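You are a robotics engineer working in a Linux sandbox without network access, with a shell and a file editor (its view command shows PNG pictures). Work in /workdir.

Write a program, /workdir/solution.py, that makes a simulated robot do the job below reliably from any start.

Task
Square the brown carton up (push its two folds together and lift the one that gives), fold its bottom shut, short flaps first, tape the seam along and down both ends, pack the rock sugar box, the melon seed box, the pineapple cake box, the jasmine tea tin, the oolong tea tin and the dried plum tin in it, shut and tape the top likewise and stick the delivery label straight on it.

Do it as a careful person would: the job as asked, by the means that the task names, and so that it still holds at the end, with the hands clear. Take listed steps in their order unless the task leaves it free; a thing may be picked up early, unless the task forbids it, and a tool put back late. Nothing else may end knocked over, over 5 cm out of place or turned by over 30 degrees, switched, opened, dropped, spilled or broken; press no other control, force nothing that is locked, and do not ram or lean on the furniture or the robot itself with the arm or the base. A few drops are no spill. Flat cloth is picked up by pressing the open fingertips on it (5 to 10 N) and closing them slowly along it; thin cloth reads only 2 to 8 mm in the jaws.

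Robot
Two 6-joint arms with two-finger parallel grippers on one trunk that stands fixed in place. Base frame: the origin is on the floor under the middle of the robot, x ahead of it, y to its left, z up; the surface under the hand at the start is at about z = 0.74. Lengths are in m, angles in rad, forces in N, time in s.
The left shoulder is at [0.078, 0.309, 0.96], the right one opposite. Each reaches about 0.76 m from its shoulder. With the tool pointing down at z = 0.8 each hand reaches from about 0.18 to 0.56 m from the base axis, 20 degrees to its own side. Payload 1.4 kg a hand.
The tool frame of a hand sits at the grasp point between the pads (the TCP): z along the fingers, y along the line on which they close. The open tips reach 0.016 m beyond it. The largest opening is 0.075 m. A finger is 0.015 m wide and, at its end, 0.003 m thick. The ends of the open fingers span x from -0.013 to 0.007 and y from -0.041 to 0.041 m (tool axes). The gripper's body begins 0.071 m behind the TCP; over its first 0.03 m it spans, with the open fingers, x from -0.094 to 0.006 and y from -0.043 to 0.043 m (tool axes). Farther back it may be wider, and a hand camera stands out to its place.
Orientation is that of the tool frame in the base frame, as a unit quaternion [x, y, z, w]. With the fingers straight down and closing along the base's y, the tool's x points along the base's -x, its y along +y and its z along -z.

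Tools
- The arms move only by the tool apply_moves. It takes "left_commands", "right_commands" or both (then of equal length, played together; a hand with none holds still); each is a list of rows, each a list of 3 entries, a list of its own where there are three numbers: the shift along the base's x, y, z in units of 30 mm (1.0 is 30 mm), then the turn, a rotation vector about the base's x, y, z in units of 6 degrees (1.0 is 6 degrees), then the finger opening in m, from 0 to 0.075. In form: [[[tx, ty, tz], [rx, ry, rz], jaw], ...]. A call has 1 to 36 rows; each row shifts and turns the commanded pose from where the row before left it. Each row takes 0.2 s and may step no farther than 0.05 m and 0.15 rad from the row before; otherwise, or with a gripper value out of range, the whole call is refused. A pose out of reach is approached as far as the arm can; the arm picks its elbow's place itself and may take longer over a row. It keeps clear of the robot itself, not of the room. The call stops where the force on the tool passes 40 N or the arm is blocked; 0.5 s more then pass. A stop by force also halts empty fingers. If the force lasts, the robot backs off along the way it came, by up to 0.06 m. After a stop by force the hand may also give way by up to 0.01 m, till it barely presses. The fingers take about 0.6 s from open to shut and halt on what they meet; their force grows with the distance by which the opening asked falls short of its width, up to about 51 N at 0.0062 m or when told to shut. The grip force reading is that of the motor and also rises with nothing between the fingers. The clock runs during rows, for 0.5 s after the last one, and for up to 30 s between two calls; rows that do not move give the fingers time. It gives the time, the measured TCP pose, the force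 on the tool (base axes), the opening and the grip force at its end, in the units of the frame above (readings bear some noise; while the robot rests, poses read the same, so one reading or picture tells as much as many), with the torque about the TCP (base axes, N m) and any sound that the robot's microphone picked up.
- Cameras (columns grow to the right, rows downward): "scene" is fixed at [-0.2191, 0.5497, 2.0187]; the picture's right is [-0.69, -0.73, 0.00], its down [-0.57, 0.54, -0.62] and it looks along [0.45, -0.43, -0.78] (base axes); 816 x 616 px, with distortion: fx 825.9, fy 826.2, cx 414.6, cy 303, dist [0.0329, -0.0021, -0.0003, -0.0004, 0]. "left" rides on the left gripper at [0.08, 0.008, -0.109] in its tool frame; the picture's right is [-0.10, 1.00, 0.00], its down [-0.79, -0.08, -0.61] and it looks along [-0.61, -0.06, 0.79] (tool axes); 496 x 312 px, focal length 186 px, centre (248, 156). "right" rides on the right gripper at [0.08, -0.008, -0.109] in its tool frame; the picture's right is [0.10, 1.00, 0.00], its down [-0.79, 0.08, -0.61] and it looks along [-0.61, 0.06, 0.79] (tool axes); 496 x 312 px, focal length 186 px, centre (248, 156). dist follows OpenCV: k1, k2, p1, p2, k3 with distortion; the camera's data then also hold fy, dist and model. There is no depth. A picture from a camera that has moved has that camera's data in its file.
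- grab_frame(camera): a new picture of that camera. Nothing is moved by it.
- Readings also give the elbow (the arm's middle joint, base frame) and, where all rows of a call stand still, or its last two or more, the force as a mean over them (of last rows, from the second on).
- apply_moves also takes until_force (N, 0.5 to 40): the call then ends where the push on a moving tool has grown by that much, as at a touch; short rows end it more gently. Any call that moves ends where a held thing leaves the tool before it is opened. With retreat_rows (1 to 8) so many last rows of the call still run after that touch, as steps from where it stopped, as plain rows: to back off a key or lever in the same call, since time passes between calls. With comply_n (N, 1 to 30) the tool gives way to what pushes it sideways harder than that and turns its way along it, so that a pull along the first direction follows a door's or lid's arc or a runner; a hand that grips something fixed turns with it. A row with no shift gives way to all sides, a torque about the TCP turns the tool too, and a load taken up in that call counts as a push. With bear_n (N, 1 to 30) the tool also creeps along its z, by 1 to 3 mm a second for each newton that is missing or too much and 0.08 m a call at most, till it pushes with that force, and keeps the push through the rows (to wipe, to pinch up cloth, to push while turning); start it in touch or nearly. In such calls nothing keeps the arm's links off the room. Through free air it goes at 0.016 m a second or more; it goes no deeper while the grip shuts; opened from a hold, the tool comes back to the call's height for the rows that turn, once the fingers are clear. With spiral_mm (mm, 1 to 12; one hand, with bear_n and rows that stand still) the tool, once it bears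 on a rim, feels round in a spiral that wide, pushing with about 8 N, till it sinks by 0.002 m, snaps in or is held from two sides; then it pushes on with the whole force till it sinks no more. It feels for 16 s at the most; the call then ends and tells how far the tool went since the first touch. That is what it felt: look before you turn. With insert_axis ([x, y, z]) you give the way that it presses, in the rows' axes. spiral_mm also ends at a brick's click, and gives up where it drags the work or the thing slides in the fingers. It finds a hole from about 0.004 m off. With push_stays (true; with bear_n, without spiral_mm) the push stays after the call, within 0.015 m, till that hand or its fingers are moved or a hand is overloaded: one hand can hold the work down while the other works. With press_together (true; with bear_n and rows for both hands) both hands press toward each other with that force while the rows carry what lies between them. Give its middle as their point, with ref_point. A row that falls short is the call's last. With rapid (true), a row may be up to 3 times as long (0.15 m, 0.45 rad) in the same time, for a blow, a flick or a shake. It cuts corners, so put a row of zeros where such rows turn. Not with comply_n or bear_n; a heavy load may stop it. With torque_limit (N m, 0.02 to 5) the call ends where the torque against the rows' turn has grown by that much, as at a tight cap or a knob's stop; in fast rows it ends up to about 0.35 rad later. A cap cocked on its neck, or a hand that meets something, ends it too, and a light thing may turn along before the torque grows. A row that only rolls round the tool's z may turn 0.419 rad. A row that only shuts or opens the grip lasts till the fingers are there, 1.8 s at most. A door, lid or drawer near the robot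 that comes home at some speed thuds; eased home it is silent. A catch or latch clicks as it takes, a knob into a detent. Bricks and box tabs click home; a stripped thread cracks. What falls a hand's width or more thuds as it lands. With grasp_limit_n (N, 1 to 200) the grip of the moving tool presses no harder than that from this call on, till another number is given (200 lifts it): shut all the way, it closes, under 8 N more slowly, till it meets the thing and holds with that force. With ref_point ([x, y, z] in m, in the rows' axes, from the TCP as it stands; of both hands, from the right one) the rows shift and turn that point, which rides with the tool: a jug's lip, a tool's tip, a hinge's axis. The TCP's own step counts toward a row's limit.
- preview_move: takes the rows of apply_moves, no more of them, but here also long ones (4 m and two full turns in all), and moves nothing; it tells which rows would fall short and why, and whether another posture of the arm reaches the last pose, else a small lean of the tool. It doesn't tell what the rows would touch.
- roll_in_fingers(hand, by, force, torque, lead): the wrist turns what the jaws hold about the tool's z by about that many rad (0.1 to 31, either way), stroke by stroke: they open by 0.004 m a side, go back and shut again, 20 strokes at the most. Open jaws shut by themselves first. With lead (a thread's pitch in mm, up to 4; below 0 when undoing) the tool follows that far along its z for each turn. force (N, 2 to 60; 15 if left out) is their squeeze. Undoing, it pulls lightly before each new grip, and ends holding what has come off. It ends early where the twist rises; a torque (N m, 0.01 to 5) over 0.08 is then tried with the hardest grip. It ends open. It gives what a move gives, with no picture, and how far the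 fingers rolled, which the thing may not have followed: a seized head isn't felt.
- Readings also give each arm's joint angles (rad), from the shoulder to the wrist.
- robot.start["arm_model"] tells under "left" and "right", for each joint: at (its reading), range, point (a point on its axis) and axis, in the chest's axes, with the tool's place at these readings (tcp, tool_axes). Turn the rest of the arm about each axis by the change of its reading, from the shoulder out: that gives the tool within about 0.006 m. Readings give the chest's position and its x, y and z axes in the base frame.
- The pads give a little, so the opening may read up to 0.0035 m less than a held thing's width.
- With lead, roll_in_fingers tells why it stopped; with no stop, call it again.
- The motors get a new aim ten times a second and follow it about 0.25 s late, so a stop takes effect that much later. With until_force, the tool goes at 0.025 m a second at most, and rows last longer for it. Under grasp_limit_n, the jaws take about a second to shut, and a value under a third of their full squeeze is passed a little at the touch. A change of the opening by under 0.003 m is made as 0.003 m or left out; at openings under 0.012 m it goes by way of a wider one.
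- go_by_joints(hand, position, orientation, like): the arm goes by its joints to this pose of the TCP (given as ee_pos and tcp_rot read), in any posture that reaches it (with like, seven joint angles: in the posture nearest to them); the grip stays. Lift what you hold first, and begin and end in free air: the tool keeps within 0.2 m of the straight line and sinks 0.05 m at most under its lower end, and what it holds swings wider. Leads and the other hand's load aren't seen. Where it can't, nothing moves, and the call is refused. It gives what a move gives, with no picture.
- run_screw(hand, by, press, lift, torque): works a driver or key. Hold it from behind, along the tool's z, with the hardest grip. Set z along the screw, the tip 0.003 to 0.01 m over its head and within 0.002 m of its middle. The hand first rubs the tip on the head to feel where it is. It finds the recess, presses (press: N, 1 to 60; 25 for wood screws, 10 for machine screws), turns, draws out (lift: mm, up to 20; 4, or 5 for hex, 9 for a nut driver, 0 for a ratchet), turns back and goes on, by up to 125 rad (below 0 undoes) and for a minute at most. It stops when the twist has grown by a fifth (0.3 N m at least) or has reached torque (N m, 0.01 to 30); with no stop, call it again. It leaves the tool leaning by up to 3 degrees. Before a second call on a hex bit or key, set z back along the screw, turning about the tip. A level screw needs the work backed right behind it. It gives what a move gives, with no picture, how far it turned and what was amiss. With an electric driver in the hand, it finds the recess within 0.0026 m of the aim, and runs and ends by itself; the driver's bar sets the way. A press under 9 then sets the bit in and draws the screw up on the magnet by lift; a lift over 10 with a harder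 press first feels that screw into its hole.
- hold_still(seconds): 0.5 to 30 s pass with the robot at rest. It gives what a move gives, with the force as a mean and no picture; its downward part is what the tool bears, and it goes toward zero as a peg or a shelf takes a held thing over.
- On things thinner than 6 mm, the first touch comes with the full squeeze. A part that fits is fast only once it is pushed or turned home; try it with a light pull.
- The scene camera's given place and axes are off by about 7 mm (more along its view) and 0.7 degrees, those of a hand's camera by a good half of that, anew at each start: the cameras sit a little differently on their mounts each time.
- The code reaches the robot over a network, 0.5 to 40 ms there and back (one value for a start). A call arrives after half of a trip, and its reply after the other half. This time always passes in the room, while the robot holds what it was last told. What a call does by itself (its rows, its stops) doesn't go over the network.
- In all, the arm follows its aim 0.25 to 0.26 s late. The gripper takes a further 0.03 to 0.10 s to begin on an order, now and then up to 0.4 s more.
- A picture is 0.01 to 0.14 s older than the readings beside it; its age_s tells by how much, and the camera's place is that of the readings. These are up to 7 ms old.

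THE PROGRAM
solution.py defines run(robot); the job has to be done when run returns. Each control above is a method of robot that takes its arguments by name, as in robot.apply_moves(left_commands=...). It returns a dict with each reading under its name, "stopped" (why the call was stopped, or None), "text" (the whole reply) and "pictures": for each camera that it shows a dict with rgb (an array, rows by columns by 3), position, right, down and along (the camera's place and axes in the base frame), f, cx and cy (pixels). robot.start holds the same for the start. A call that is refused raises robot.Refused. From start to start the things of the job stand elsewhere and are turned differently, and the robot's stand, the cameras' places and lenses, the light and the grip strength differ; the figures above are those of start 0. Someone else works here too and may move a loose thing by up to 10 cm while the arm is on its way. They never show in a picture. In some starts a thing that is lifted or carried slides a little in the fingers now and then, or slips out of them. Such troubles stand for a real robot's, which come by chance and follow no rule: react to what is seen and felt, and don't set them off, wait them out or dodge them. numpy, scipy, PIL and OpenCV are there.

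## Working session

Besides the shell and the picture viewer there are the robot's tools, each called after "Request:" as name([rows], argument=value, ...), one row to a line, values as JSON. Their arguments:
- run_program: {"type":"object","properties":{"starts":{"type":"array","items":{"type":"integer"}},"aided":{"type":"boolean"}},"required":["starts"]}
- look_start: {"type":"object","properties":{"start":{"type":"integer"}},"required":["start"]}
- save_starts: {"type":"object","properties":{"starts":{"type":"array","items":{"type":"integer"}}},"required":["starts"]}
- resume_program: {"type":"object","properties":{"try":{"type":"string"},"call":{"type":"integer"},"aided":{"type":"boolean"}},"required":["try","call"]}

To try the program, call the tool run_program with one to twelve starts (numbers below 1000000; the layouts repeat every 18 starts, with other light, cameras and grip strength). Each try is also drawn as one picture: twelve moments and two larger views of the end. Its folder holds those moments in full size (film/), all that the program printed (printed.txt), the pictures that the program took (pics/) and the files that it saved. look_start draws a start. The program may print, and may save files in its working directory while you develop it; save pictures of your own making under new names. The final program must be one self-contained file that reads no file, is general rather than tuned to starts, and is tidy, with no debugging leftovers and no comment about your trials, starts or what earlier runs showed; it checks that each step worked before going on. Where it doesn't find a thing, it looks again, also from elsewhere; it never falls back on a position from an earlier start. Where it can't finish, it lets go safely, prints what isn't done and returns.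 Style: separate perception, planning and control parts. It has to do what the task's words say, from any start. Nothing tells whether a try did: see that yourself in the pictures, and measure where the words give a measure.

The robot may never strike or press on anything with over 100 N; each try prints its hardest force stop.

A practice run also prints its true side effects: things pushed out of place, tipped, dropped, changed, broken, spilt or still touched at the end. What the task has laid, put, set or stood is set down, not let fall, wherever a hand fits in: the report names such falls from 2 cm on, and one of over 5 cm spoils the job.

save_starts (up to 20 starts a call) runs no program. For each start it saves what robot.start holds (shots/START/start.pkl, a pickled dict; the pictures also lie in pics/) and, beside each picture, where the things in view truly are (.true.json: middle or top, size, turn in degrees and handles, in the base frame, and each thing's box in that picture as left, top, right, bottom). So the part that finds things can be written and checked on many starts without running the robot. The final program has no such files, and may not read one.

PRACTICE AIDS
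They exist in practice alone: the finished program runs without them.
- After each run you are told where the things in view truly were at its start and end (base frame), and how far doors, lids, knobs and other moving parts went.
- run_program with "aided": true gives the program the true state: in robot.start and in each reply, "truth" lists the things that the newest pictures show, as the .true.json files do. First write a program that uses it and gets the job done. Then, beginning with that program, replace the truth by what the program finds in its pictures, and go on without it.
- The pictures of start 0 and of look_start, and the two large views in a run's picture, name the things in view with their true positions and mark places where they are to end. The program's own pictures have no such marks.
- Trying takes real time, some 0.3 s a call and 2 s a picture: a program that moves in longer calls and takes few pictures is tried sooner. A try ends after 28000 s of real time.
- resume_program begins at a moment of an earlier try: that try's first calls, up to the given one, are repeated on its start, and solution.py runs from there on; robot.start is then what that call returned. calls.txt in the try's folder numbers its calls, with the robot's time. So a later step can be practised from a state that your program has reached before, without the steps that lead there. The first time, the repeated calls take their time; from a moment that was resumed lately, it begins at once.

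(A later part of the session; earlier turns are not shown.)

Request:
run_program(starts=[133,134,135,136,137,138,139,140,141,142,143,144])

```text
start 133: the program ran to its end; ended at 2058 s after 889 calls; force stops 0; side effects: none; picture: runs/137_start133/film.png
truly, at the start (base frame, m): brown carton middle [0.395, -0.25, 0.742], turned -53.0 degrees; rock sugar box middle [0.37, -0.022, 0.758], turned -61.0 degrees; brown carton inside top [0.359, -0.277, 0.818], turned -53.0 degrees; melon seed box middle [0.412, 0.075, 0.759], turned 80.0 degrees; pineapple cake box middle [0.662, 0.065, 0.755], turned -30.0 degrees; jasmine tea tin middle [0.476, -0.026, 0.76], turned -159.0 degrees; oolong tea tin middle [0.632, -0.031, 0.76], turned 165.0 degrees; dried plum tin middle [0.524, 0.093, 0.757], turned -80.0 degrees; delivery label middle [0.644, -0.188, 0.815], turned -77.0 degrees; brown carton left bottom flap middle [0.306, -0.273, 0.748], turned to 0.0 degrees (shut 90.0, open 0.0); brown carton front bottom flap middle [0.324, -0.304, 0.742], turned to 0.0 degrees (shut 90.0, open 0.0); brown carton left wall middle [0.373, -0.222, 0.748], turned to 2.0 degrees (shut 90.0, open 0.0); brown carton left top flap middle [0.441, -0.171, 0.748], turned to 0.0 degrees (shut 90.0, open 0.0); brown carton front top flap middle [0.466, -0.197, 0.742], turned to 0.0 degrees (shut 90.0, open 0.0); brown carton back bottom flap middle [0.414, -0.424, 0.751], turned to 0.0 degrees (shut 90.0, open 0.0); brown carton back wall middle [0.485, -0.37, 0.751], turned to 178.0 degrees (shut 90.0, open 0.0)
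truly, at the end (base frame, m): brown carton middle [0.463, -0.029, 0.792], turned -116.0 degrees; pineapple cake box middle [0.336, -0.041, 0.802], turned 143.0 degrees; delivery label middle [0.42, -0.005, 0.845], turned -26.0 degrees
truly, parts that move: brown carton left bottom flap turns from 90 (shut) to 0 (open) degrees: 0 at the start, 0 to 154.9 on the way, 89.9 at the end; brown carton front bottom flap turns from 90 (shut) to 0 (open) degrees: 0 at the start, -2.4 to 90.4 on the way, 90 at the end; brown carton left wall turns from 90 (shut) to 0 (open) degrees: 2 at the start, 2 to 135 on the way, 91.3 at the end; brown carton left top flap turns from 90 (shut) to 0 (open) degrees: 0 at the start, -1.5 to 157.3 on the way, 94.2 at the end; brown carton front top flap turns from 90 (shut) to 0 (open) degrees: 0 at the start, -1 to 90.3 on the way, 90.1 at the end; brown carton back bottom flap turns from 90 (shut) to 0 (open) degrees: 0 at the start, -0.5 to 90.4 on the way, 90 at the end; brown carton back wall turns from 90 (shut) to 0 (open) degrees: 178 at the start, 45 to 178 on the way, 88.7 at the end; brown carton back top flap turns from 90 (shut) to 0 (open) degrees: -0 at the start, -2.1 to 90.3 on the way, 89.9 at the end
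Trying again: stopped in row 9 (right hand): the held thing left the tool.

start 134: the program ran to its end; ended at 1951 s after 897 calls; force stops 0; side effects: none; picture: runs/137_start134/film.png
truly, at the start (base frame, m): brown carton middle [0.462, -0.264, 0.742], turned -76.0 degrees; rock sugar box middle [0.32, 0.11, 0.758], turned 168.0 degrees; brown carton inside top [0.419, -0.275, 0.818], turned -76.0 degrees; melon seed box middle [0.404, 0.101, 0.759], turned 29.0 degrees; pineapple cake box middle [0.562, -0.066, 0.755], turned -32.0 degrees; jasmine tea tin middle [0.327, -0.097, 0.76], turned -24.0 degrees; oolong tea tin middle [0.43, -0.012, 0.76], turned 105.0 degrees; dried plum tin middle [0.616, 0.062, 0.757], turned 104.0 degrees; delivery label middle [0.668, -0.194, 0.815], turned -121.0 degrees; brown carton left bottom flap middle [0.371, -0.25, 0.748], turned to 0.0 degrees (shut 90.0, open 0.0); brown carton front bottom flap middle [0.376, -0.285, 0.742], turned to 0.0 degrees (shut 90.0, open 0.0); brown carton left wall middle [0.453, -0.23, 0.748], turned to 2.0 degrees (shut 90.0, open 0.0); brown carton back bottom flap middle [0.413, -0.431, 0.751], turned to 0.0 degrees (shut 90.0, open 0.0); brown carton back wall middle [0.499, -0.409, 0.751], turned to 178.0 degrees (shut 90.0, open 0.0); brown carton left top flap middle [0.536, -0.209, 0.748], turned to 0.0 degrees (shut 90.0, open 0.0); brown carton front top flap middle [0.548, -0.242, 0.742], turned to 0.0 degrees (shut 90.0, open 0.0)
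truly, at the end (base frame, m): brown carton middle [0.462, -0.026, 0.792], turned -117.0 degrees; pineapple cake box middle [0.34, -0.04, 0.802], turned -37.0 degrees; delivery label middle [0.424, 0.007, 0.845], turned -26.0 degrees
truly, parts that move: brown carton left bottom flap turns from 90 (shut) to 0 (open) degrees: 0 at the start, 0 to 152.7 on the way, 89.7 at the end; brown carton front bottom flap turns from 90 (shut) to 0 (open) degrees: 0 at the start, -2.6 to 90.3 on the way, 90 at the end; brown carton left wall turns from 90 (shut) to 0 (open) degrees: 2 at the start, 2 to 135 on the way, 92 at the end; brown carton back bottom flap turns from 90 (shut) to 0 (open) degrees: 0 at the start, 0 to 90.4 on the way, 90 at the end; brown carton back wall turns from 90 (shut) to 0 (open) degrees: 178 at the start, 45 to 178 on the way, 88 at the end; brown carton left top flap turns from 90 (shut) to 0 (open) degrees: 0 at the start, -1.5 to 157.2 on the way, 94.1 at the end; brown carton front top flap turns from 90 (shut) to 0 (open) degrees: 0 at the start, -3.4 to 90.3 on the way, 90.1 at the end; brown carton back top flap turns from 90 (shut) to 0 (open) degrees: 0 at the start, -2.2 to 90.2 on the way, 89.9 at the end

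start 135: the program ran to its end; ended at 2027 s after 926 calls; force stops 0; side effects: none; picture: runs/137_start135/film.png
truly, at the start (base frame, m): brown carton middle [0.438, -0.205, 0.742], turned -92.0 degrees; rock sugar box middle [0.369, 0.158, 0.758], turned 89.0 degrees; brown carton inside top [0.394, -0.203, 0.818], turned -92.0 degrees; melon seed box middle [0.369, -0.014, 0.759], turned 85.0 degrees; pineapple cake box middle [0.613, 0.055, 0.755], turned 53.0 degrees; jasmine tea tin middle [0.488, 0.055, 0.76], turned -156.0 degrees; oolong tea tin middle [0.712, -0.004, 0.76], turned -34.0 degrees; dried plum tin middle [0.511, -0.03, 0.757], turned -9.0 degrees; delivery label middle [0.653, -0.222, 0.815], turned -92.0 degrees; brown carton left bottom flap middle [0.355, -0.166, 0.748], turned to 0.0 degrees (shut 90.0, open 0.0); brown carton front bottom flap middle [0.349, -0.201, 0.742], turned to 0.0 degrees (shut 90.0, open 0.0); brown carton left wall middle [0.44, -0.169, 0.748], turned to 2.0 degrees (shut 90.0, open 0.0); brown carton back bottom flap middle [0.343, -0.351, 0.751], turned to 0.0 degrees (shut 90.0, open 0.0); brown carton back wall middle [0.432, -0.354, 0.751], turned to 178.0 degrees (shut 90.0, open 0.0); brown carton right bottom flap middle [0.346, -0.386, 0.744], turned to -0.0 degrees (shut 90.0, open 0.0); brown carton left top flap middle [0.524, -0.173, 0.748], turned to 0.0 degrees (shut 90.0, open 0.0)
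truly, at the end (base frame, m): brown carton middle [0.464, -0.024, 0.792], turned -116.0 degrees; oolong tea tin middle [0.331, -0.034, 0.801], turned -136.0 degrees; delivery label middle [0.425, -0.005, 0.845], turned -26.0 degrees
truly, parts that move: brown carton left bottom flap turns from 90 (shut) to 0 (open) degrees: 0 at the start, 0 to 153.7 on the way, 89.7 at the end; brown carton front bottom flap turns from 90 (shut) to 0 (open) degrees: 0 at the start, -2.6 to 90.3 on the way, 90 at the end; brown carton left wall turns from 90 (shut) to 0 (open) degrees: 2 at the start, 2 to 114.2 on the way, 89.9 at the end; brown carton back bottom flap turns from 90 (shut) to 0 (open) degrees: 0 at the start, -0.2 to 90.4 on the way, 90 at the end; brown carton back wall turns from 90 (shut) to 0 (open) degrees: 178 at the start, 45 to 178 on the way, 90.1 at the end; brown carton right bottom flap turns from 90 (shut) to 0 (open) degrees: -0 at the start, -0.3 to 140 on the way, 89.7 at the end; brown carton left top flap turns from 90 (shut) to 0 (open) degrees: 0 at the start, -1.5 to 152.9 on the way, 91.3 at the end; brown carton front top flap turns from 90 (shut) to 0 (open) degrees: 0 at the start, -0.9 to 90.3 on the way, 90.1 at the end
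Trying again: the tape does not come off the roll.

start 136: the program ran to its end; ended at 2124 s after 1003 calls; force stops 0; side effects: none; picture: runs/137_start136/film.png
truly, at the start (base frame, m): brown carton middle [0.299, -0.045, 0.742], turned -90.0 degrees; rock sugar box middle [0.21, 0.305, 0.758], turned -28.0 degrees; brown carton inside top [0.254, -0.045, 0.818], turned -90.0 degrees; melon seed box middle [0.551, 0.267, 0.759], turned 110.0 degrees; pineapple cake box middle [0.225, 0.179, 0.755], turned -103.0 degrees; jasmine tea tin middle [0.527, 0.153, 0.76], turned -40.0 degrees; oolong tea tin middle [0.426, 0.13, 0.76], turned -121.0 degrees; dried plum tin middle [0.421, 0.281, 0.757], turned 50.0 degrees; delivery label middle [0.529, 0.01, 0.815], turned -90.0 degrees; brown carton left wall middle [0.299, -0.01, 0.748], turned to 2.0 degrees (shut 90.0, open 0.0); brown carton left bottom flap middle [0.214, -0.01, 0.748], turned to 0.0 degrees (shut 90.0, open 0.0); brown carton front bottom flap middle [0.21, -0.045, 0.742], turned to 0.0 degrees (shut 90.0, open 0.0); brown carton left top flap middle [0.384, -0.01, 0.748], turned to 0.0 degrees (shut 90.0, open 0.0); brown carton front top flap middle [0.388, -0.045, 0.742], turned to 0.0 degrees (shut 90.0, open 0.0); brown carton back wall middle [0.299, -0.195, 0.751], turned to 178.0 degrees (shut 90.0, open 0.0); brown carton back bottom flap middle [0.21, -0.195, 0.751], turned to 0.0 degrees (shut 90.0, open 0.0)
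truly, at the end (base frame, m): brown carton middle [0.465, -0.186, 0.792], turned -61.0 degrees; delivery label middle [0.425, -0.212, 0.845], turned -150.0 degrees; brown carton back top flap middle [0.364, -0.242, 0.843], turned to 90.0 degrees (shut 90.0, open 0.0); brown carton right top flap middle [0.434, -0.288, 0.839], turned to 89.8 degrees (shut 90.0, open 0.0); red tape gun middle [0.333, -0.456, 0.769], turned 5.0 degrees; brown carton back wall middle [0.331, -0.26, 0.792], turned to 90.1 degrees (shut 90.0, open 0.0); long post middle [0.319, -0.671, 0.827], turned 90.0 degrees; long post middle [0.369, -0.671, 0.827], turned 90.0 degrees; brown carton front top flap middle [0.432, -0.204, 0.843], turned to 90.1 degrees (shut 90.0, open 0.0); brown carton left top flap middle [0.362, -0.159, 0.839], turned to 89.8 degrees (shut 90.0, open 0.0); long post middle [0.419, -0.671, 0.827], turned 90.0 degrees; copper valve needle middle [0.269, -0.719, 0.805], turned 90.0 degrees
truly, parts that move: brown carton left wall turns from 90 (shut) to 0 (open) degrees: 2 at the start, 2 to 94.8 on the way, 89.9 at the end; brown carton left bottom flap turns from 90 (shut) to 0 (open) degrees: 0 at the start, 0 to 155.5 on the way, 90 at the end; brown carton front bottom flap turns from 90 (shut) to 0 (open) degrees: 0 at the start, -2.3 to 90.4 on the way, 90 at the end; brown carton left top flap turns from 90 (shut) to 0 (open) degrees: 0 at the start, -1.5 to 148.7 on the way, 89.8 at the end; brown carton front top flap turns from 90 (shut) to 0 (open) degrees: 0 at the start, -0.9 to 90.3 on the way, 90.1 at the end; brown carton back wall turns from 90 (shut) to 0 (open) degrees: 178 at the start, 45 to 178 on the way, 90.1 at the end; brown carton back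 bottom flap turns from 90 (shut) to 0 (open) degrees: 0 at the start, 0 to 90.4 on the way, 90 at the end; brown carton back top flap turns from 90 (shut) to 0 (open) degrees: 0 at the start, -2 to 90.3 on the way, 90 at the end
Trying again: the seam is not taped.
Trying again: the left hand is not where it should be.

start 137: the program ran to its end; ended at 1871 s after 861 calls; force stops 0; side effects: none; picture: runs/137_start137/film.png
truly, at the start (base frame, m): brown carton middle [0.386, -0.183, 0.742], turned -104.0 degrees; rock sugar box middle [0.285, 0.217, 0.758], turned 1.0 degrees; brown carton inside top [0.343, -0.172, 0.818], turned -104.0 degrees; melon seed box middle [0.474, 0.027, 0.759], turned 14.0 degrees; pineapple cake box middle [0.512, 0.194, 0.755], turned -158.0 degrees; jasmine tea tin middle [0.353, 0.089, 0.76], turned 28.0 degrees; oolong tea tin middle [0.66, 0.014, 0.76], turned -2.0 degrees; dried plum tin middle [0.558, 0.087, 0.757], turned -28.0 degrees; delivery label middle [0.579, -0.09, 0.815], turned -90.0 degrees; brown carton left wall middle [0.395, -0.149, 0.748], turned to 2.0 degrees (shut 90.0, open 0.0); brown carton back wall middle [0.35, -0.328, 0.751], turned to 178.0 degrees (shut 90.0, open 0.0); brown carton front top flap middle [0.472, -0.204, 0.742], turned to 0.0 degrees (shut 90.0, open 0.0); brown carton left top flap middle [0.477, -0.169, 0.748], turned to 0.0 degrees (shut 90.0, open 0.0); brown carton front bottom flap middle [0.3, -0.161, 0.742], turned to 0.0 degrees (shut 90.0, open 0.0); brown carton left bottom flap middle [0.312, -0.128, 0.748], turned to 0.0 degrees (shut 90.0, open 0.0); brown carton back top flap middle [0.436, -0.35, 0.751], turned to 0.0 degrees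 (shut 90.0, open 0.0)
truly, at the end (base frame, m): brown carton middle [0.556, 0.084, 0.792], turned -118.0 degrees; oolong tea tin middle [0.428, 0.08, 0.802], turned -109.0 degrees; delivery label middle [0.458, 0.134, 0.845], turned -29.0 degrees; red tape gun middle [0.381, -0.55, 0.769], turned 5.0 degrees; brown carton back top flap middle [0.454, 0.138, 0.843], turned to 90.0 degrees (shut 90.0, open 0.0)
truly, parts that move: brown carton left wall turns from 90 (shut) to 0 (open) degrees: 2 at the start, 2 to 135 on the way, 89.7 at the end; brown carton back wall turns from 90 (shut) to 0 (open) degrees: 178 at the start, 45 to 178 on the way, 90.3 at the end; brown carton front top flap turns from 90 (shut) to 0 (open) degrees: 0 at the start, -2.3 to 90.3 on the way, 90.1 at the end; brown carton left top flap turns from 90 (shut) to 0 (open) degrees: 0 at the start, -1.5 to 154.1 on the way, 92 at the end; brown carton front bottom flap turns from 90 (shut) to 0 (open) degrees: 0 at the start, -3.2 to 90.4 on the way, 90 at the end; brown carton left bottom flap turns from 90 (shut) to 0 (open) degrees: 0 at the start, 0 to 156.3 on the way, 90.7 at the end; brown carton back top flap turns from 90 (shut) to 0 (open) degrees: 0 at the start, -2.4 to 90.3 on the way, 90 at the end; brown carton back bottom flap turns from 90 (shut) to 0 (open) degrees: 0 at the start, 0 to 90.3 on the way, 90 at the end

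start 138: the program ran to its end; ended at 2042 s after 929 calls; force stops 0; side effects: none; picture: runs/137_start138/film.png
truly, at the start (base frame, m): rock sugar box middle [0.392, 0.276, 0.758], turned 57.0 degrees; brown carton inside top [0.455, -0.052, 0.818], turned -85.0 degrees; melon seed box middle [0.502, 0.233, 0.759], turned 36.0 degrees; pineapple cake box middle [0.499, 0.132, 0.755], turned -41.0 degrees; jasmine tea tin middle [0.632, 0.176, 0.76], turned -52.0 degrees; oolong tea tin middle [0.77, 0.181, 0.76], turned 44.0 degrees; dried plum tin middle [0.687, 0.261, 0.757], turned -84.0 degrees; delivery label middle [0.74, 0.023, 0.815], turned -88.0 degrees; brown carton left bottom flap middle [0.412, -0.02, 0.748], turned to 0.0 degrees (shut 90.0, open 0.0); brown carton front bottom flap middle [0.411, -0.055, 0.742], turned to 0.0 degrees (shut 90.0, open 0.0); brown carton back bottom flap middle [0.423, -0.205, 0.751], turned to 0.0 degrees (shut 90.0, open 0.0); brown carton left wall middle [0.497, -0.013, 0.748], turned to 2.0 degrees (shut 90.0, open 0.0); brown carton back wall middle [0.512, -0.198, 0.751], turned to 178.0 degrees (shut 90.0, open 0.0); brown carton left top flap middle [0.582, -0.006, 0.748], turned to 0.0 degrees (shut 90.0, open 0.0); brown carton front top flap middle [0.588, -0.041, 0.742], turned to 0.0 degrees (shut 90.0, open 0.0); brown carton back top flap middle [0.6, -0.191, 0.751], turned to 0.0 degrees (shut 90.0, open 0.0)
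truly, at the end (base frame, m): brown carton middle [0.49, -0.022, 0.792], turned -117.0 degrees; dried plum tin middle [0.363, -0.029, 0.804], turned 152.0 degrees; delivery label middle [0.393, 0.03, 0.845], turned -28.0 degrees
truly, parts that move: brown carton left bottom flap turns from 90 (shut) to 0 (open) degrees: 0 at the start, 0 to 152.1 on the way, 89.7 at the end; brown carton front bottom flap turns from 90 (shut) to 0 (open) degrees: 0 at the start, -0.8 to 90.4 on the way, 90 at the end; brown carton back bottom flap turns from 90 (shut) to 0 (open) degrees: 0 at the start, -0.2 to 90.3 on the way, 90 at the end; brown carton left wall turns from 90 (shut) to 0 (open) degrees: 2 at the start, 2 to 135 on the way, 89.8 at the end; brown carton back wall turns from 90 (shut) to 0 (open) degrees: 178 at the start, 45 to 178 on the way, 90.2 at the end; brown carton left top flap turns from 90 (shut) to 0 (open) degrees: 0 at the start, -1.4 to 154.9 on the way, 92.7 at the end; brown carton front top flap turns from 90 (shut) to 0 (open) degrees: 0 at the start, -2.5 to 90.3 on the way, 90.1 at the end; brown carton back top flap turns from 90 (shut) to 0 (open) degrees: 0 at the start, -1.9 to 90.3 on the way, 90 at the end
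Trying again: stopped in row 14 (left hand): the held thing left the tool.

start 139: the program ran to its end; ended at 2199 s after 1099 calls; force stops 0; side effects: none; picture: runs/137_start139/film.png
truly, at the start (base frame, m): brown carton middle [0.419, -0.168, 0.742], turned -73.0 degrees; rock sugar box middle [0.283, 0.184, 0.758], turned 61.0 degrees; brown carton inside top [0.376, -0.181, 0.818], turned -73.0 degrees; melon seed box middle [0.382, 0.164, 0.759], turned 44.0 degrees; pineapple cake box middle [0.508, 0.206, 0.755], turned -53.0 degrees; jasmine tea tin middle [0.289, 0.022, 0.76], turned -49.0 degrees; oolong tea tin middle [0.515, 0.065, 0.76], turned 126.0 degrees; dried plum tin middle [0.636, 0.137, 0.757], turned 70.0 degrees; delivery label middle [0.672, -0.091, 0.815], turned -119.0 degrees; brown carton left bottom flap middle [0.328, -0.159, 0.748], turned to 0.0 degrees (shut 90.0, open 0.0); brown carton front bottom flap middle [0.334, -0.194, 0.742], turned to 0.0 degrees (shut 90.0, open 0.0); brown carton left wall middle [0.409, -0.135, 0.748], turned to 2.0 degrees (shut 90.0, open 0.0); brown carton back bottom flap middle [0.377, -0.337, 0.751], turned to 0.0 degrees (shut 90.0, open 0.0); brown carton back wall middle [0.462, -0.312, 0.751], turned to 178.0 degrees (shut 90.0, open 0.0); brown carton left top flap middle [0.49, -0.11, 0.748], turned to 0.0 degrees (shut 90.0, open 0.0); brown carton front top flap middle [0.504, -0.143, 0.742], turned to 0.0 degrees (shut 90.0, open 0.0)
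truly, at the end (base frame, m): brown carton middle [0.433, 0.004, 0.792], turned -119.0 degrees; brown carton inside top [0.366, 0.04, 0.748], turned -119.0 degrees; delivery label middle [0.388, 0.033, 0.845], turned -29.0 degrees
truly, parts that move: brown carton left bottom flap turns from 90 (shut) to 0 (open) degrees: 0 at the start, 0 to 155.8 on the way, 90 at the end; brown carton front bottom flap turns from 90 (shut) to 0 (open) degrees: 0 at the start, -2.7 to 90.3 on the way, 90 at the end; brown carton left wall turns from 90 (shut) to 0 (open) degrees: 2 at the start, 2 to 135 on the way, 89.9 at the end; brown carton back bottom flap turns from 90 (shut) to 0 (open) degrees: 0 at the start, -0.3 to 90.3 on the way, 90 at the end; brown carton back wall turns from 90 (shut) to 0 (open) degrees: 178 at the start, 45 to 178 on the way, 90.1 at the end; brown carton left top flap turns from 90 (shut) to 0 (open) degrees: 0 at the start, -1.4 to 152.3 on the way, 91.1 at the end; brown carton front top flap turns from 90 (shut) to 0 (open) degrees: 0 at the start, -1.1 to 90.3 on the way, 90.2 at the end; brown carton back top flap turns from 90 (shut) to 0 (open) degrees: 0 at the start, -2.2 to 90.3 on the way, 89.9 at the end
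Trying again: the right hand is not where it should be.
Trying again: the right flap has sprung back.
Trying again: the right hand is not where it should be.
Trying again: the right flap has sprung back.
Trying again: the right flap has sprung back.

start 140: the program ran to its end; ended at 1824 s after 818 calls; force stops 0; side effects: none; picture: runs/137_start140/film.png
truly, at the start (base frame, m): brown carton middle [0.352, -0.226, 0.742], turned -92.0 degrees; rock sugar box middle [0.257, 0.132, 0.758], turned 43.0 degrees; brown carton inside top [0.308, -0.225, 0.818], turned -92.0 degrees; melon seed box middle [0.364, 0.091, 0.759], turned -55.0 degrees; pineapple cake box middle [0.57, 0.122, 0.755], turned -83.0 degrees; jasmine tea tin middle [0.325, -0.048, 0.76], turned 120.0 degrees; oolong tea tin middle [0.435, 0.001, 0.76], turned 0.0 degrees; dried plum tin middle [0.481, 0.082, 0.757], turned 122.0 degrees; delivery label middle [0.587, -0.086, 0.815], turned -90.0 degrees; brown carton left bottom flap middle [0.269, -0.188, 0.748], turned to 0.0 degrees (shut 90.0, open 0.0); brown carton front bottom flap middle [0.264, -0.223, 0.742], turned to 0.0 degrees (shut 90.0, open 0.0); brown carton left wall middle [0.354, -0.191, 0.748], turned to 2.0 degrees (shut 90.0, open 0.0); brown carton back bottom flap middle [0.258, -0.373, 0.751], turned to 0.0 degrees (shut 90.0, open 0.0); brown carton back wall middle [0.347, -0.376, 0.751], turned to 178.0 degrees (shut 90.0, open 0.0); brown carton left top flap middle [0.439, -0.194, 0.748], turned to 0.0 degrees (shut 90.0, open 0.0); brown carton front top flap middle [0.441, -0.23, 0.742], turned to 0.0 degrees (shut 90.0, open 0.0)
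truly, at the end (base frame, m): brown carton middle [0.6, 0.074, 0.792], turned -116.0 degrees; dried plum tin middle [0.535, 0.031, 0.804], turned 9.0 degrees; delivery label middle [0.499, 0.119, 0.845], turned -26.0 degrees; red tape gun middle [0.358, -0.552, 0.769], turned 15.0 degrees
truly, parts that move: brown carton left bottom flap turns from 90 (shut) to 0 (open) degrees: 0 at the start, 0 to 159 on the way, 92 at the end; brown carton front bottom flap turns from 90 (shut) to 0 (open) degrees: 0 at the start, -2.9 to 90.3 on the way, 90 at the end; brown carton left wall turns from 90 (shut) to 0 (open) degrees: 2 at the start, 2 to 135 on the way, 89.9 at the end; brown carton back bottom flap turns from 90 (shut) to 0 (open) degrees: 0 at the start, 0 to 90.3 on the way, 90 at the end; brown carton back wall turns from 90 (shut) to 0 (open) degrees: 178 at the start, 45 to 178 on the way, 90.1 at the end; brown carton left top flap turns from 90 (shut) to 0 (open) degrees: 0 at the start, -1.5 to 152.4 on the way, 90.8 at the end; brown carton front top flap turns from 90 (shut) to 0 (open) degrees: 0 at the start, -2.9 to 90.3 on the way, 90.1 at the end; brown carton back top flap turns from 90 (shut) to 0 (open) degrees: 0 at the start, -2.5 to 90.3 on the way, 90 at the end

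start 141: the program ran to its end; ended at 2109 s after 1008 calls; force stops 0; side effects: none; picture: runs/137_start141/film.png
truly, at the start (base frame, m): brown carton middle [0.382, -0.215, 0.742], turned -75.0 degrees; rock sugar box middle [0.395, 0.12, 0.758], turned -60.0 degrees; brown carton inside top [0.339, -0.226, 0.818], turned -75.0 degrees; melon seed box middle [0.454, -0.004, 0.759], turned 178.0 degrees; pineapple cake box middle [0.618, 0.006, 0.755], turned 69.0 degrees; jasmine tea tin middle [0.359, 0.032, 0.76], turned 62.0 degrees; oolong tea tin middle [0.622, 0.103, 0.76], turned 25.0 degrees; dried plum tin middle [0.531, 0.14, 0.757], turned 54.0 degrees; delivery label middle [0.617, -0.142, 0.815], turned -89.0 degrees; brown carton left bottom flap middle [0.291, -0.202, 0.748], turned to 0.0 degrees (shut 90.0, open 0.0); brown carton front bottom flap middle [0.296, -0.237, 0.742], turned to 0.0 degrees (shut 90.0, open 0.0); brown carton left wall middle [0.373, -0.181, 0.748], turned to 2.0 degrees (shut 90.0, open 0.0); brown carton back bottom flap middle [0.334, -0.382, 0.751], turned to 0.0 degrees (shut 90.0, open 0.0); brown carton back wall middle [0.42, -0.36, 0.751], turned to 178.0 degrees (shut 90.0, open 0.0); brown carton left top flap middle [0.456, -0.159, 0.748], turned to 0.0 degrees (shut 90.0, open 0.0); brown carton front top flap middle [0.468, -0.192, 0.742], turned to 0.0 degrees (shut 90.0, open 0.0)
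truly, at the end (base frame, m): brown carton middle [0.433, -0.007, 0.792], turned -118.0 degrees; pineapple cake box middle [0.303, -0.014, 0.802], turned -44.0 degrees; oolong tea tin middle [0.365, -0.044, 0.803], turned -116.0 degrees; dried plum tin middle [0.362, -0.051, 0.764], turned -130.0 degrees; delivery label middle [0.394, 0.016, 0.845], turned -28.0 degrees
truly, parts that move: brown carton left bottom flap turns from 90 (shut) to 0 (open) degrees: 0 at the start, 0 to 150.6 on the way, 89.7 at the end; brown carton front bottom flap turns from 90 (shut) to 0 (open) degrees: 0 at the start, -2.1 to 90.3 on the way, 90 at the end; brown carton left wall turns from 90 (shut) to 0 (open) degrees: 2 at the start, 2 to 135 on the way, 90.9 at the end; brown carton back bottom flap turns from 90 (shut) to 0 (open) degrees: 0 at the start, -0.3 to 90.3 on the way, 90 at the end; brown carton back wall turns from 90 (shut) to 0 (open) degrees: 178 at the start, 45 to 178 on the way, 89.1 at the end; brown carton left top flap turns from 90 (shut) to 0 (open) degrees: 0 at the start, -1.5 to 152.4 on the way, 91.1 at the end; brown carton front top flap turns from 90 (shut) to 0 (open) degrees: 0 at the start, -0.3 to 90.3 on the way, 90.1 at the end; brown carton back top flap turns from 90 (shut) to 0 (open) degrees: 0 at the start, -2.1 to 90.3 on the way, 90 at the end
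Trying again: stopped in row 19 (right hand): the held thing left the tool.

start 142: the program ran to its end; ended at 2155 s after 932 calls; force stops 0; side effects: none; picture: runs/137_start142/film.png
truly, at the start (base frame, m): rock sugar box middle [0.477, 0.015, 0.758], turned 127.0 degrees; brown carton inside top [0.4, -0.241, 0.818], turned -83.0 degrees; melon seed box middle [0.41, -0.072, 0.759], turned -105.0 degrees; pineapple cake box middle [0.575, 0.01, 0.755], turned 156.0 degrees; jasmine tea tin middle [0.295, -0.06, 0.76], turned -51.0 degrees; oolong tea tin middle [0.276, 0.056, 0.76], turned -64.0 degrees; dried plum tin middle [0.65, -0.098, 0.757], turned -105.0 degrees; delivery label middle [0.628, -0.212, 0.815], turned -98.0 degrees; brown carton left bottom flap middle [0.356, -0.21, 0.748], turned to 0.0 degrees (shut 90.0, open 0.0); brown carton front bottom flap middle [0.356, -0.246, 0.742], turned to 0.0 degrees (shut 90.0, open 0.0); brown carton left wall middle [0.44, -0.201, 0.748], turned to 2.0 degrees (shut 90.0, open 0.0); brown carton back bottom flap middle [0.374, -0.395, 0.751], turned to 0.0 degrees (shut 90.0, open 0.0); brown carton back wall middle [0.462, -0.384, 0.751], turned to 178.0 degrees (shut 90.0, open 0.0); brown carton left top flap middle [0.525, -0.191, 0.748], turned to 0.0 degrees (shut 90.0, open 0.0); brown carton front top flap middle [0.533, -0.225, 0.742], turned to 0.0 degrees (shut 90.0, open 0.0); brown carton back top flap middle [0.55, -0.374, 0.751], turned to 0.0 degrees (shut 90.0, open 0.0)
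truly, at the end (base frame, m): brown carton middle [0.463, -0.02, 0.792], turned -120.0 degrees; delivery label middle [0.428, 0.0, 0.845], turned -30.0 degrees
truly, parts that move: brown carton left bottom flap turns from 90 (shut) to 0 (open) degrees: 0 at the start, 0 to 156.1 on the way, 90.6 at the end; brown carton front bottom flap turns from 90 (shut) to 0 (open) degrees: 0 at the start, -2.6 to 90.4 on the way, 90 at the end; brown carton left wall turns from 90 (shut) to 0 (open) degrees: 2 at the start, 2 to 135 on the way, 89.3 at the end; brown carton back bottom flap turns from 90 (shut) to 0 (open) degrees: 0 at the start, -0.4 to 90.4 on the way, 90 at the end; brown carton back wall turns from 90 (shut) to 0 (open) degrees: 178 at the start, 45 to 178 on the way, 90.7 at the end; brown carton left top flap turns from 90 (shut) to 0 (open) degrees: 0 at the start, -1.5 to 149.3 on the way, 89.9 at the end; brown carton front top flap turns from 90 (shut) to 0 (open) degrees: 0 at the start, -1.8 to 90.3 on the way, 90.2 at the end; brown carton back top flap turns from 90 (shut) to 0 (open) degrees: 0 at the start, -2.5 to 90.3 on the way, 89.8 at the end

start 143: the program ran to its end; ended at 1982 s after 975 calls; force stops 0; side effects: none; picture: runs/137_start143/film.png
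truly, at the start (base frame, m): brown carton middle [0.437, -0.151, 0.742], turned -93.0 degrees; rock sugar box middle [0.574, 0.239, 0.758], turned 177.0 degrees; brown carton inside top [0.392, -0.149, 0.818], turned -93.0 degrees; melon seed box middle [0.525, 0.013, 0.759], turned 143.0 degrees; pineapple cake box middle [0.418, 0.005, 0.755], turned 82.0 degrees; jasmine tea tin middle [0.275, 0.031, 0.76], turned 61.0 degrees; oolong tea tin middle [0.649, 0.185, 0.76], turned 34.0 degrees; dried plum tin middle [0.502, 0.15, 0.757], turned 132.0 degrees; delivery label middle [0.629, -0.04, 0.815], turned -90.0 degrees; brown carton front bottom flap middle [0.348, -0.147, 0.742], turned to 0.0 degrees (shut 90.0, open 0.0); brown carton left bottom flap middle [0.354, -0.112, 0.748], turned to 0.0 degrees (shut 90.0, open 0.0); brown carton back bottom flap middle [0.341, -0.297, 0.751], turned to 0.0 degrees (shut 90.0, open 0.0); brown carton left wall middle [0.438, -0.116, 0.748], turned to 2.0 degrees (shut 90.0, open 0.0); brown carton back wall middle [0.43, -0.301, 0.751], turned to 178.0 degrees (shut 90.0, open 0.0); brown carton front top flap middle [0.526, -0.155, 0.742], turned to 0.0 degrees (shut 90.0, open 0.0); brown carton left top flap middle [0.523, -0.12, 0.748], turned to 0.0 degrees (shut 90.0, open 0.0)
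truly, at the end (base frame, m): brown carton middle [0.433, 0.077, 0.792], turned -118.0 degrees; delivery label middle [0.389, 0.099, 0.845], turned -28.0 degrees; red tape gun middle [0.43, -0.5, 0.769], turned 4.0 degrees; brown carton left top flap middle [0.4, 0.178, 0.836], turned to 94.8 degrees (shut 90.0, open 0.0); brown carton back top flap middle [0.331, 0.132, 0.843], turned to 89.9 degrees (shut 90.0, open 0.0); brown carton left wall middle [0.418, 0.211, 0.792], turned to 89.9 degrees (shut 90.0, open 0.0); brown carton back wall middle [0.298, 0.15, 0.792], turned to 90.1 degrees (shut 90.0, open 0.0)
truly, parts that move: brown carton front bottom flap turns from 90 (shut) to 0 (open) degrees: 0 at the start, -3.8 to 90.3 on the way, 90 at the end; brown carton left bottom flap turns from 90 (shut) to 0 (open) degrees: 0 at the start, 0 to 155.7 on the way, 90.3 at the end; brown carton back bottom flap turns from 90 (shut) to 0 (open) degrees: 0 at the start, 0 to 90.3 on the way, 90 at the end; brown carton left wall turns from 90 (shut) to 0 (open) degrees: 2 at the start, 2 to 135 on the way, 89.9 at the end; brown carton back wall turns from 90 (shut) to 0 (open) degrees: 178 at the start, 45 to 178 on the way, 90.1 at the end; brown carton front top flap turns from 90 (shut) to 0 (open) degrees: 0 at the start, -1.1 to 90.3 on the way, 90.1 at the end; brown carton left top flap turns from 90 (shut) to 0 (open) degrees: 0 at the start, -1.5 to 158.2 on the way, 94.8 at the end; brown carton back top flap turns from 90 (shut) to 0 (open) degrees: 0 at the start, -2.6 to 90.3 on the way, 89.9 at the end
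Trying again: the right hand is not where it should be.
Trying again: the right flap has sprung back.

start 144: the program ran to its end; ended at 1885 s after 896 calls; force stops 0; side effects: none; picture: runs/137_start144/film.png
truly, at the start (base frame, m): brown carton middle [0.411, -0.158, 0.742], turned -86.0 degrees; rock sugar box middle [0.603, 0.145, 0.758], turned 8.0 degrees; brown carton inside top [0.367, -0.162, 0.818], turned -86.0 degrees; melon seed box middle [0.45, 0.15, 0.759], turned 157.0 degrees; pineapple cake box middle [0.66, -0.007, 0.755], turned -118.0 degrees; jasmine tea tin middle [0.34, 0.171, 0.76], turned -101.0 degrees; oolong tea tin middle [0.47, 0.046, 0.76], turned 104.0 degrees; dried plum tin middle [0.544, 0.015, 0.757], turned -81.0 degrees; delivery label middle [0.629, -0.14, 0.815], turned -90.0 degrees; brown carton front bottom flap middle [0.322, -0.165, 0.742], turned to 0.0 degrees (shut 90.0, open 0.0); brown carton back bottom flap middle [0.333, -0.314, 0.751], turned to 0.0 degrees (shut 90.0, open 0.0); brown carton left bottom flap middle [0.324, -0.129, 0.748], turned to 0.0 degrees (shut 90.0, open 0.0); brown carton back wall middle [0.422, -0.308, 0.751], turned to 178.0 degrees (shut 90.0, open 0.0); brown carton left wall middle [0.408, -0.123, 0.748], turned to 2.0 degrees (shut 90.0, open 0.0); brown carton front top flap middle [0.5, -0.152, 0.742], turned to 0.0 degrees (shut 90.0, open 0.0); brown carton back top flap middle [0.511, -0.301, 0.751], turned to 0.0 degrees (shut 90.0, open 0.0)
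truly, at the end (base frame, m): brown carton middle [0.447, 0.01, 0.792], turned -117.0 degrees; pineapple cake box middle [0.32, -0.005, 0.802], turned 142.0 degrees; delivery label middle [0.405, 0.035, 0.845], turned -27.0 degrees; red tape gun middle [0.43, -0.603, 0.769], turned 6.0 degrees
truly, parts that move: brown carton front bottom flap turns from 90 (shut) to 0 (open) degrees: 0 at the start, -2.5 to 90.3 on the way, 90 at the end; brown carton back bottom flap turns from 90 (shut) to 0 (open) degrees: 0 at the start, 0 to 90.3 on the way, 90 at the end; brown carton left bottom flap turns from 90 (shut) to 0 (open) degrees: 0 at the start, 0 to 151.4 on the way, 89.7 at the end; brown carton back wall turns from 90 (shut) to 0 (open) degrees: 178 at the start, 45 to 178 on the way, 90.1 at the end; brown carton left wall turns from 90 (shut) to 0 (open) degrees: 2 at the start, 2 to 135 on the way, 89.9 at the end; brown carton front top flap turns from 90 (shut) to 0 (open) degrees: 0 at the start, -1.4 to 90.3 on the way, 90.1 at the end; brown carton back top flap turns from 90 (shut) to 0 (open) degrees: 0 at the start, -2.2 to 90.3 on the way, 89.9 at the end; brown carton left top flap turns from 90 (shut) to 0 (open) degrees: 0 at the start, -1.5 to 154 on the way, 92 at the end
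Trying again: stopped in row 15 (right hand): the held thing left the tool.
```

```bash
cd /workdir; cat dev/ends.py; for s in 133 134 135 136 137 138 139 140 141 142 143 144; do echo "== $s: $(tail -1 runs/137_start$s/printed.txt)"; done; python3 dev/ends.py 137 133 134 135 136 137 138; ls runs/137_start133 runs/137_start133/film
```

```text
"""ends.py RUN starts: the large end views + last right-hand picture"""
import sys,glob,cv2,numpy as np,json,os
ims=[]
for s in sys.argv[2:]:
    r=f'/workdir/runs/{sys.argv[1]}_start{s}'
    num=lambda f:int(os.path.basename(f).split('_')[0])
    f=sorted(glob.glob(r+'/pics/*_scene.png'),key=num)[-1]; j=json.load(open(f[:-3]+'json')); im=cv2.imread(f)
    p=np.array([0.44,-0.02,0.8])-j['position']; u=int(j['cx']+j['f']*(p@j['right'])/(p@j['along'])); v=int(j['cy']+j['f']*(p@j['down'])/(p@j['along']))
    a=cv2.resize(np.pad(im,((200,200),(200,200),(0,0)))[v+200-115:v+200+115,u+200-115:u+200+115],(240,240),interpolation=cv2.INTER_CUBIC)
    h=cv2.imread(sorted(glob.glob(r+'/pics/*_right.png'),key=num)[-1])[::-1,::-1]
    b=cv2.resize(h[:,80:416],(258,240))
    x=np.hstack([a,b]); x=np.clip(x*(150/np.percentile(x,70)),0,255).astype(np.uint8); cv2.putText(x,s,(3,16),0,0.6,(0,255,255),2); ims.append(x)
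ims+=[ims[0]*0]*(-len(ims)%3)
cv2.imwrite('/workdir/v/a.png',np.vstack([np.hstack(ims[i:i+3]) for i in range(0,len(ims),3)]))
== 133: Trying again: stopped in row 9 (right hand): the held thing left the tool.
== 134: 
== 135: Trying again: the tape does not come off the roll.
== 136: Trying again: the left hand is not where it should be.
== 137: 
== 138: Trying again: stopped in row 14 (left hand): the held thing left the tool.
== 139: Trying again: the right flap has sprung back.
== 140: 
== 141: Trying again: stopped in row 19 (right hand): the held thing left the tool.
== 142: 
== 143: Trying again: the right flap has sprung back.
== 144: Trying again: stopped in row 15 (right hand): the held thing left the tool.
runs/137_start133:
calls.txt
film
film.png
pics
printed.txt
solution.py

runs/137_start133/film:
00_0s.png
01_500s.png
02_844s.png
03_1116s.png
04_1201s.png
05_1317s.png
06_1440s.png
07_1720s.png
08_1862s.png
09_1951s.png
10_2015s.png
11_2058s.png
```

View /workdir/v/a.png

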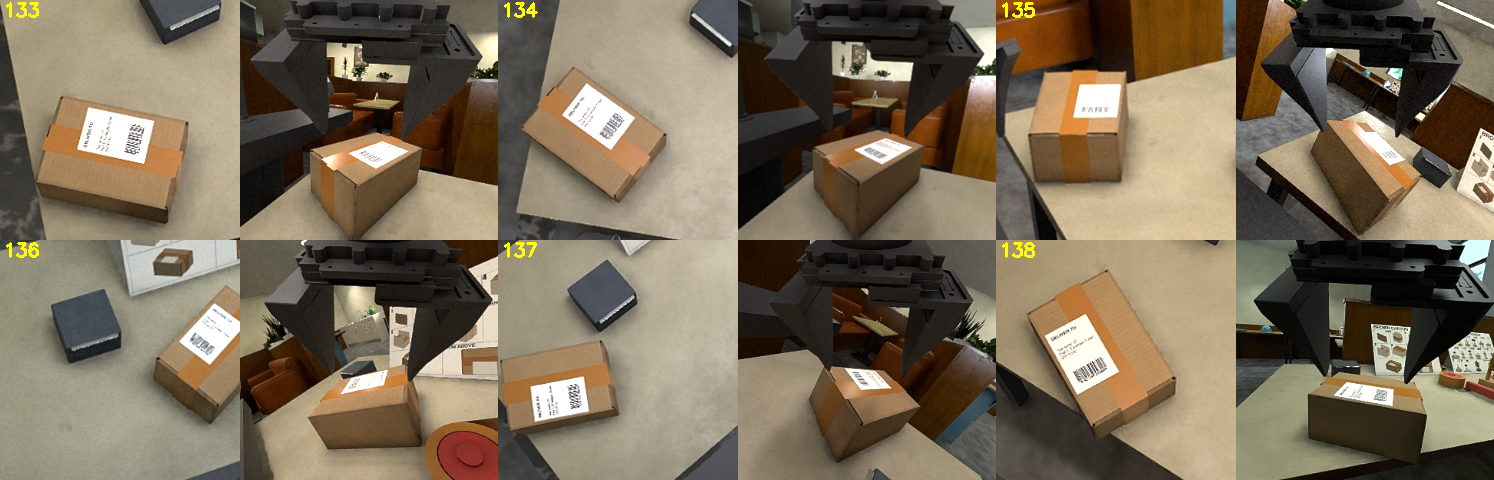

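```bash
cd /workdir; python3 dev/ends.py 137 139 140 141 142 143 144
```

```text
(no output)
```

View /workdir/v/a.png

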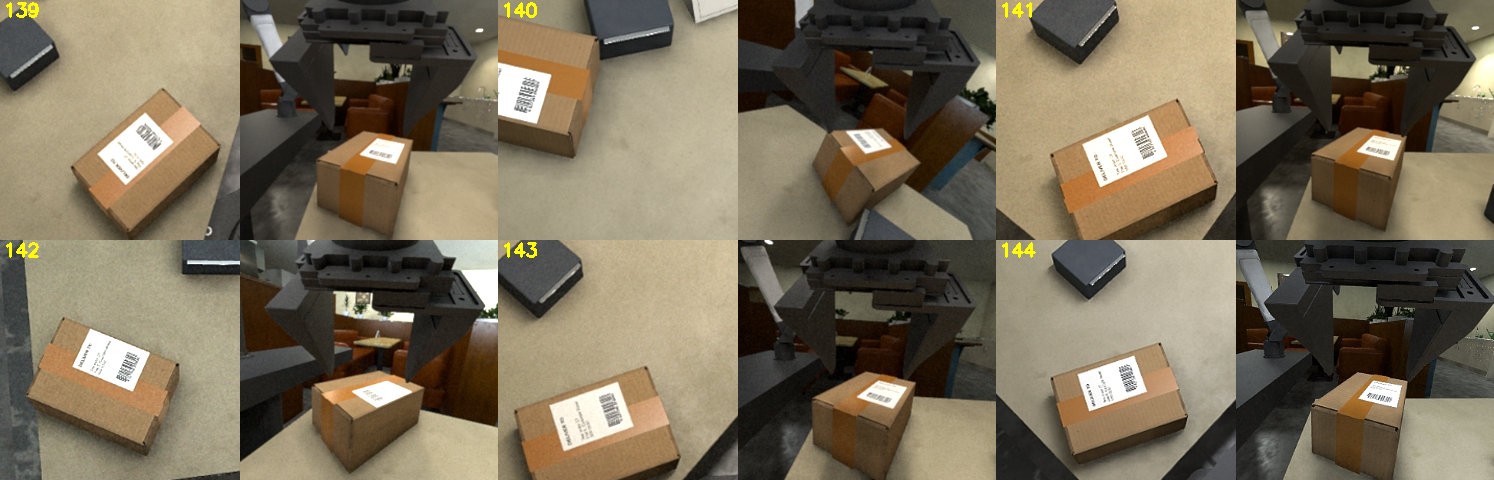

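View /workdir/runs/137_start139/film.png

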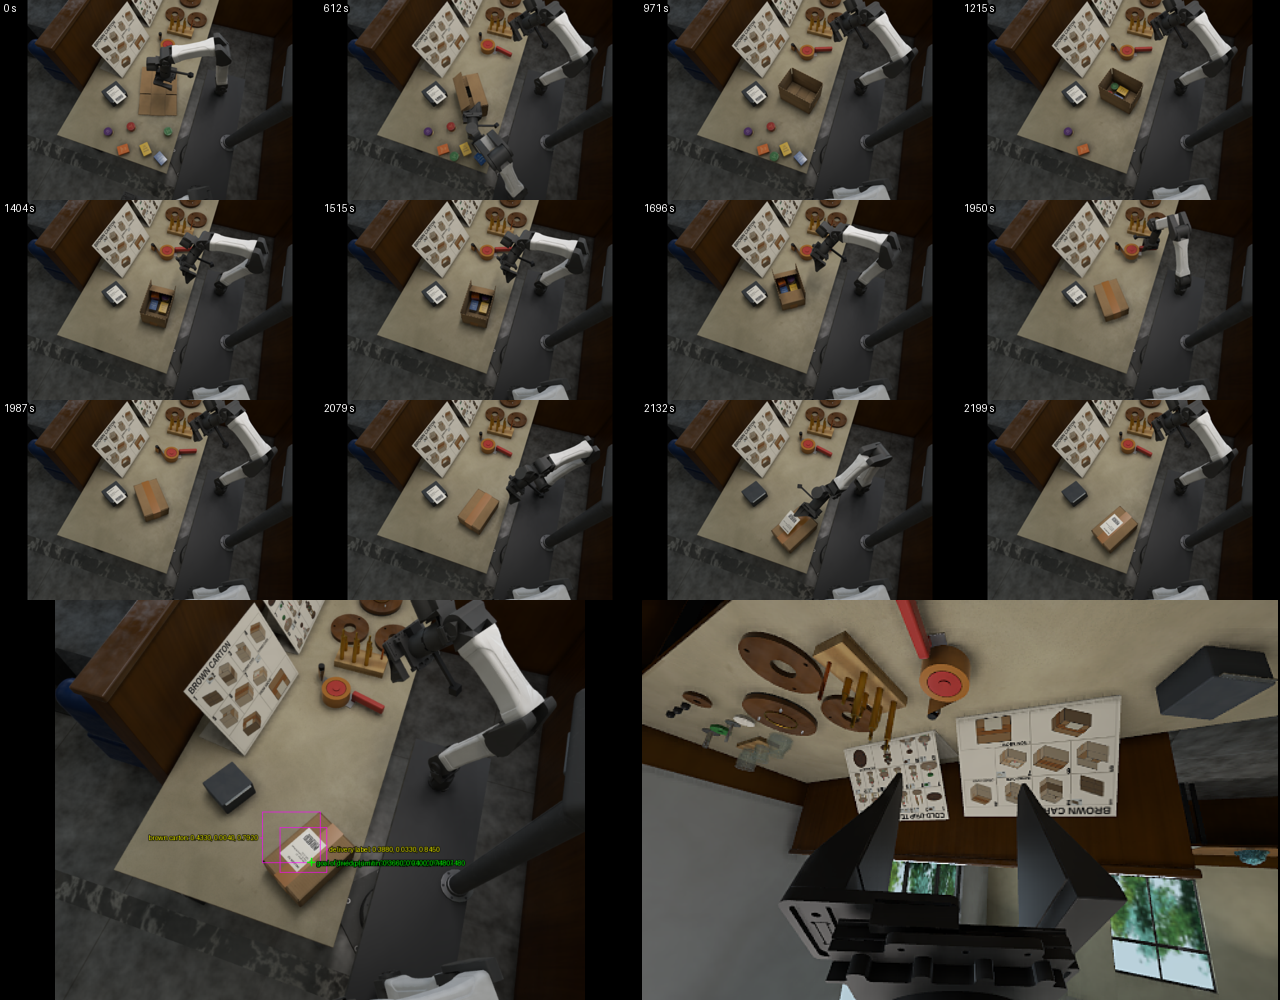

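```bash
cd /workdir; cat src/k_job.py; cat src/j_pack.py
```

```text
# ======================================================================================
# The job: the label, and the whole
# ======================================================================================

class Job(Packing):
    def label_planner(self):
        """A planner that keeps the carton off the label, but lets the fingers come near it."""
        planner, feeder = self.planner(), self.things['feeder']
        planner.blocks = blocks_of([*self.others('carton', 'feeder'), replace(feeder, loaded=False)]) + self.fixtures
        return planner

    def place_for_label(self):
        """Put the carton where the label can be laid on it; returns the hand and its roll that take the label there."""
        feeder = self.things['feeder']
        for least, hand, roll in itertools.product((0.25, 0.0), (RIGHT, LEFT), (-90, 90)):
            def work(carton):
                return [(taking_label(feeder, hand, roll), carton), (laying_label(carton, feeder, hand, roll), carton)]

            if self.planner('feeder', 'carton').choose(taking_label(feeder, hand, roll), feeder, least + 0.05)[0]:
                with contextlib.suppress(NoRoom):
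                    self.make_room(work, (vec(0.39, -0.1 - 0.12 * SIDE[hand], TABLE), -90 + 28 * SIDE[hand], 28), 0.5,
                                   self.label_planner, least)
                    return hand, roll
        raise Trouble('no way to bring the label to the carton')

    def lay_label(self):
        self.find('feeder', RIGHT)
        self.park()
        hand, roll = self.place_for_label()
        feeder = self.find('feeder', hand)
        self.park()
        taking, laying = (self.label_planner().choose(ways, self.carton, -0.2)[0] for ways in (
            taking_label(feeder, hand, roll), laying_label(self.carton, feeder, hand, roll)))
        if taking is None or laying is None:
            raise Trouble('no way to lay the label')
        self.perform(taking[:3])
        with contextlib.suppress(Trouble):
            self.arms.grip(hand, 0)
        self.things['feeder'] = replace(feeder, loaded=False)
        self.persist(taking[3:] + laying[:1])
        if (colour_share(self.eyes.look(SCENE), feeder.label().top_spots(), 'white', self.others()) or 0) > 0.7:
            raise Trouble('the label is still on the feeder')
        self.persist(laying[1:])

    def persist(self, legs):
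        """A label can't be put down anywhere else, so a leg that goes wrong is begun again."""
        for leg in legs:
            try:
                self.perform([leg])
            except Trouble:
                self.arms.relax(*leg.chains)
                self.perform([replace(leg, speed=leg.speed / 2, slack=0.04)])

    def see_label(self):
        views = []
        for view in self.views_of(self.carton.tape_spots()[0][0]):
            views.append(view)
            label = find_label(self.carton, views)
            if label is not None:
                return label
        raise Trouble('the label is not to be seen on the carton')

    def stick_label(self):
        feeder = self.things['feeder']
        if feeder.loaded or self.is_there(feeder.label()):
            self.things['feeder'] = replace(feeder, loaded=True)
            self.lay_label()
        self.manoeuvre(smoothing(self.see_label()), 'rub the label down')
        carton = self.inspect()
        label = self.see_label()
        over = np.abs((label.solids()[0].block().corners() - carton.place) @ carton.axes()).max(axis=0)
        if abs(wrap(label.yaw - carton.yaw, 180)) > 8 or over[0] > HALF_LENGTH + 0.005 or over[1] > HALF_WIDTH + 0.005:
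            print('The label does not lie quite straight on the top.')

    def let_go(self):
        """Lay down what is held, draw both hands back and park them, as far as that can be done."""
        for step in (self.free_hands, self.free_hands, *(functools.partial(self.park, hand) for hand in SIDE)):
            with contextlib.suppress(Trouble):
                step()


def run(robot):
    job = Job(robot)
    steps = [('find the things', job.survey),
             ('square the carton up', job.square_up),
             ('stand it bottom up', job.stand_up),
             ('fold the short bottom flaps', job.fold_short_flaps),
             ('shut and tape the bottom', job.tape),
             ('turn the carton over', job.turn_over),
             ('pack the goods', job.pack),
             ('fold the short top flaps', job.fold_short_flaps),
             ('shut and tape the top', job.tape),
             ('put the tape gun back', job.put_gun_home),
             ('stick the label on', job.stick_label)]
    try:
        while steps:
            job.attempt(steps[0][1])
            del steps[0]
    except Exception as trouble:
        print(f'Stopped: {trouble}. Not done: ' + ', '.join(what for what, _ in steps) + '.')
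    job.let_go()
# ======================================================================================
# The job: packing
# ======================================================================================

class Packing(Setting):
    def place_for_packing(self):
        def work(carton):
            return [(entering(carton, slot, FLOOR + 0.04 * (slot.below is not None)), carton) for slot in SLOTS]

        self.make_room(work, (vec(0.41, -0.19, TABLE), -12, 24), 0.3)

    def next_carry(self):
        """The next good's way into its slot or, if none has one, to a spot from where it has."""
        if len(self.packed) == len(GOODS):
            return None
        slot = SLOTS[len(self.packed)]
        level = FLOOR if slot.below is None else FLOOR + self.packed[slot.below].size[2]
        planner = PackingPlanner(self.space, self.carton, slot, level)
        goods = self.loose_goods()
        for kinds in slot.kinds:
            fitting = [good for good in goods if good.is_round in kinds and good.size[2] < slot.room]
            carry, _ = max(map(planner.direct, fitting), key=lambda pair: pair[1], default=(None, 0))
            carry = carry or first_of(planner.by_way_of(good, self.free_spots(good, vec(0.38, 0, TABLE), 0.06))
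                                      for good in fitting)
            if carry:
                return carry
        raise Trouble('no way to pack the ' + ' or the '.join(good.name for good in goods))

    def pack(self):
        self.attempt(self.place_for_packing)
        for _ in range(4 * len(GOODS)):
            if len(self.packed) < len(GOODS):
                self.attempt(self.make_carry, self.next_carry)
        if len(self.packed) < len(GOODS):
            raise Trouble('the goods are not all packed')
        self.attempt(self.inspect)
```

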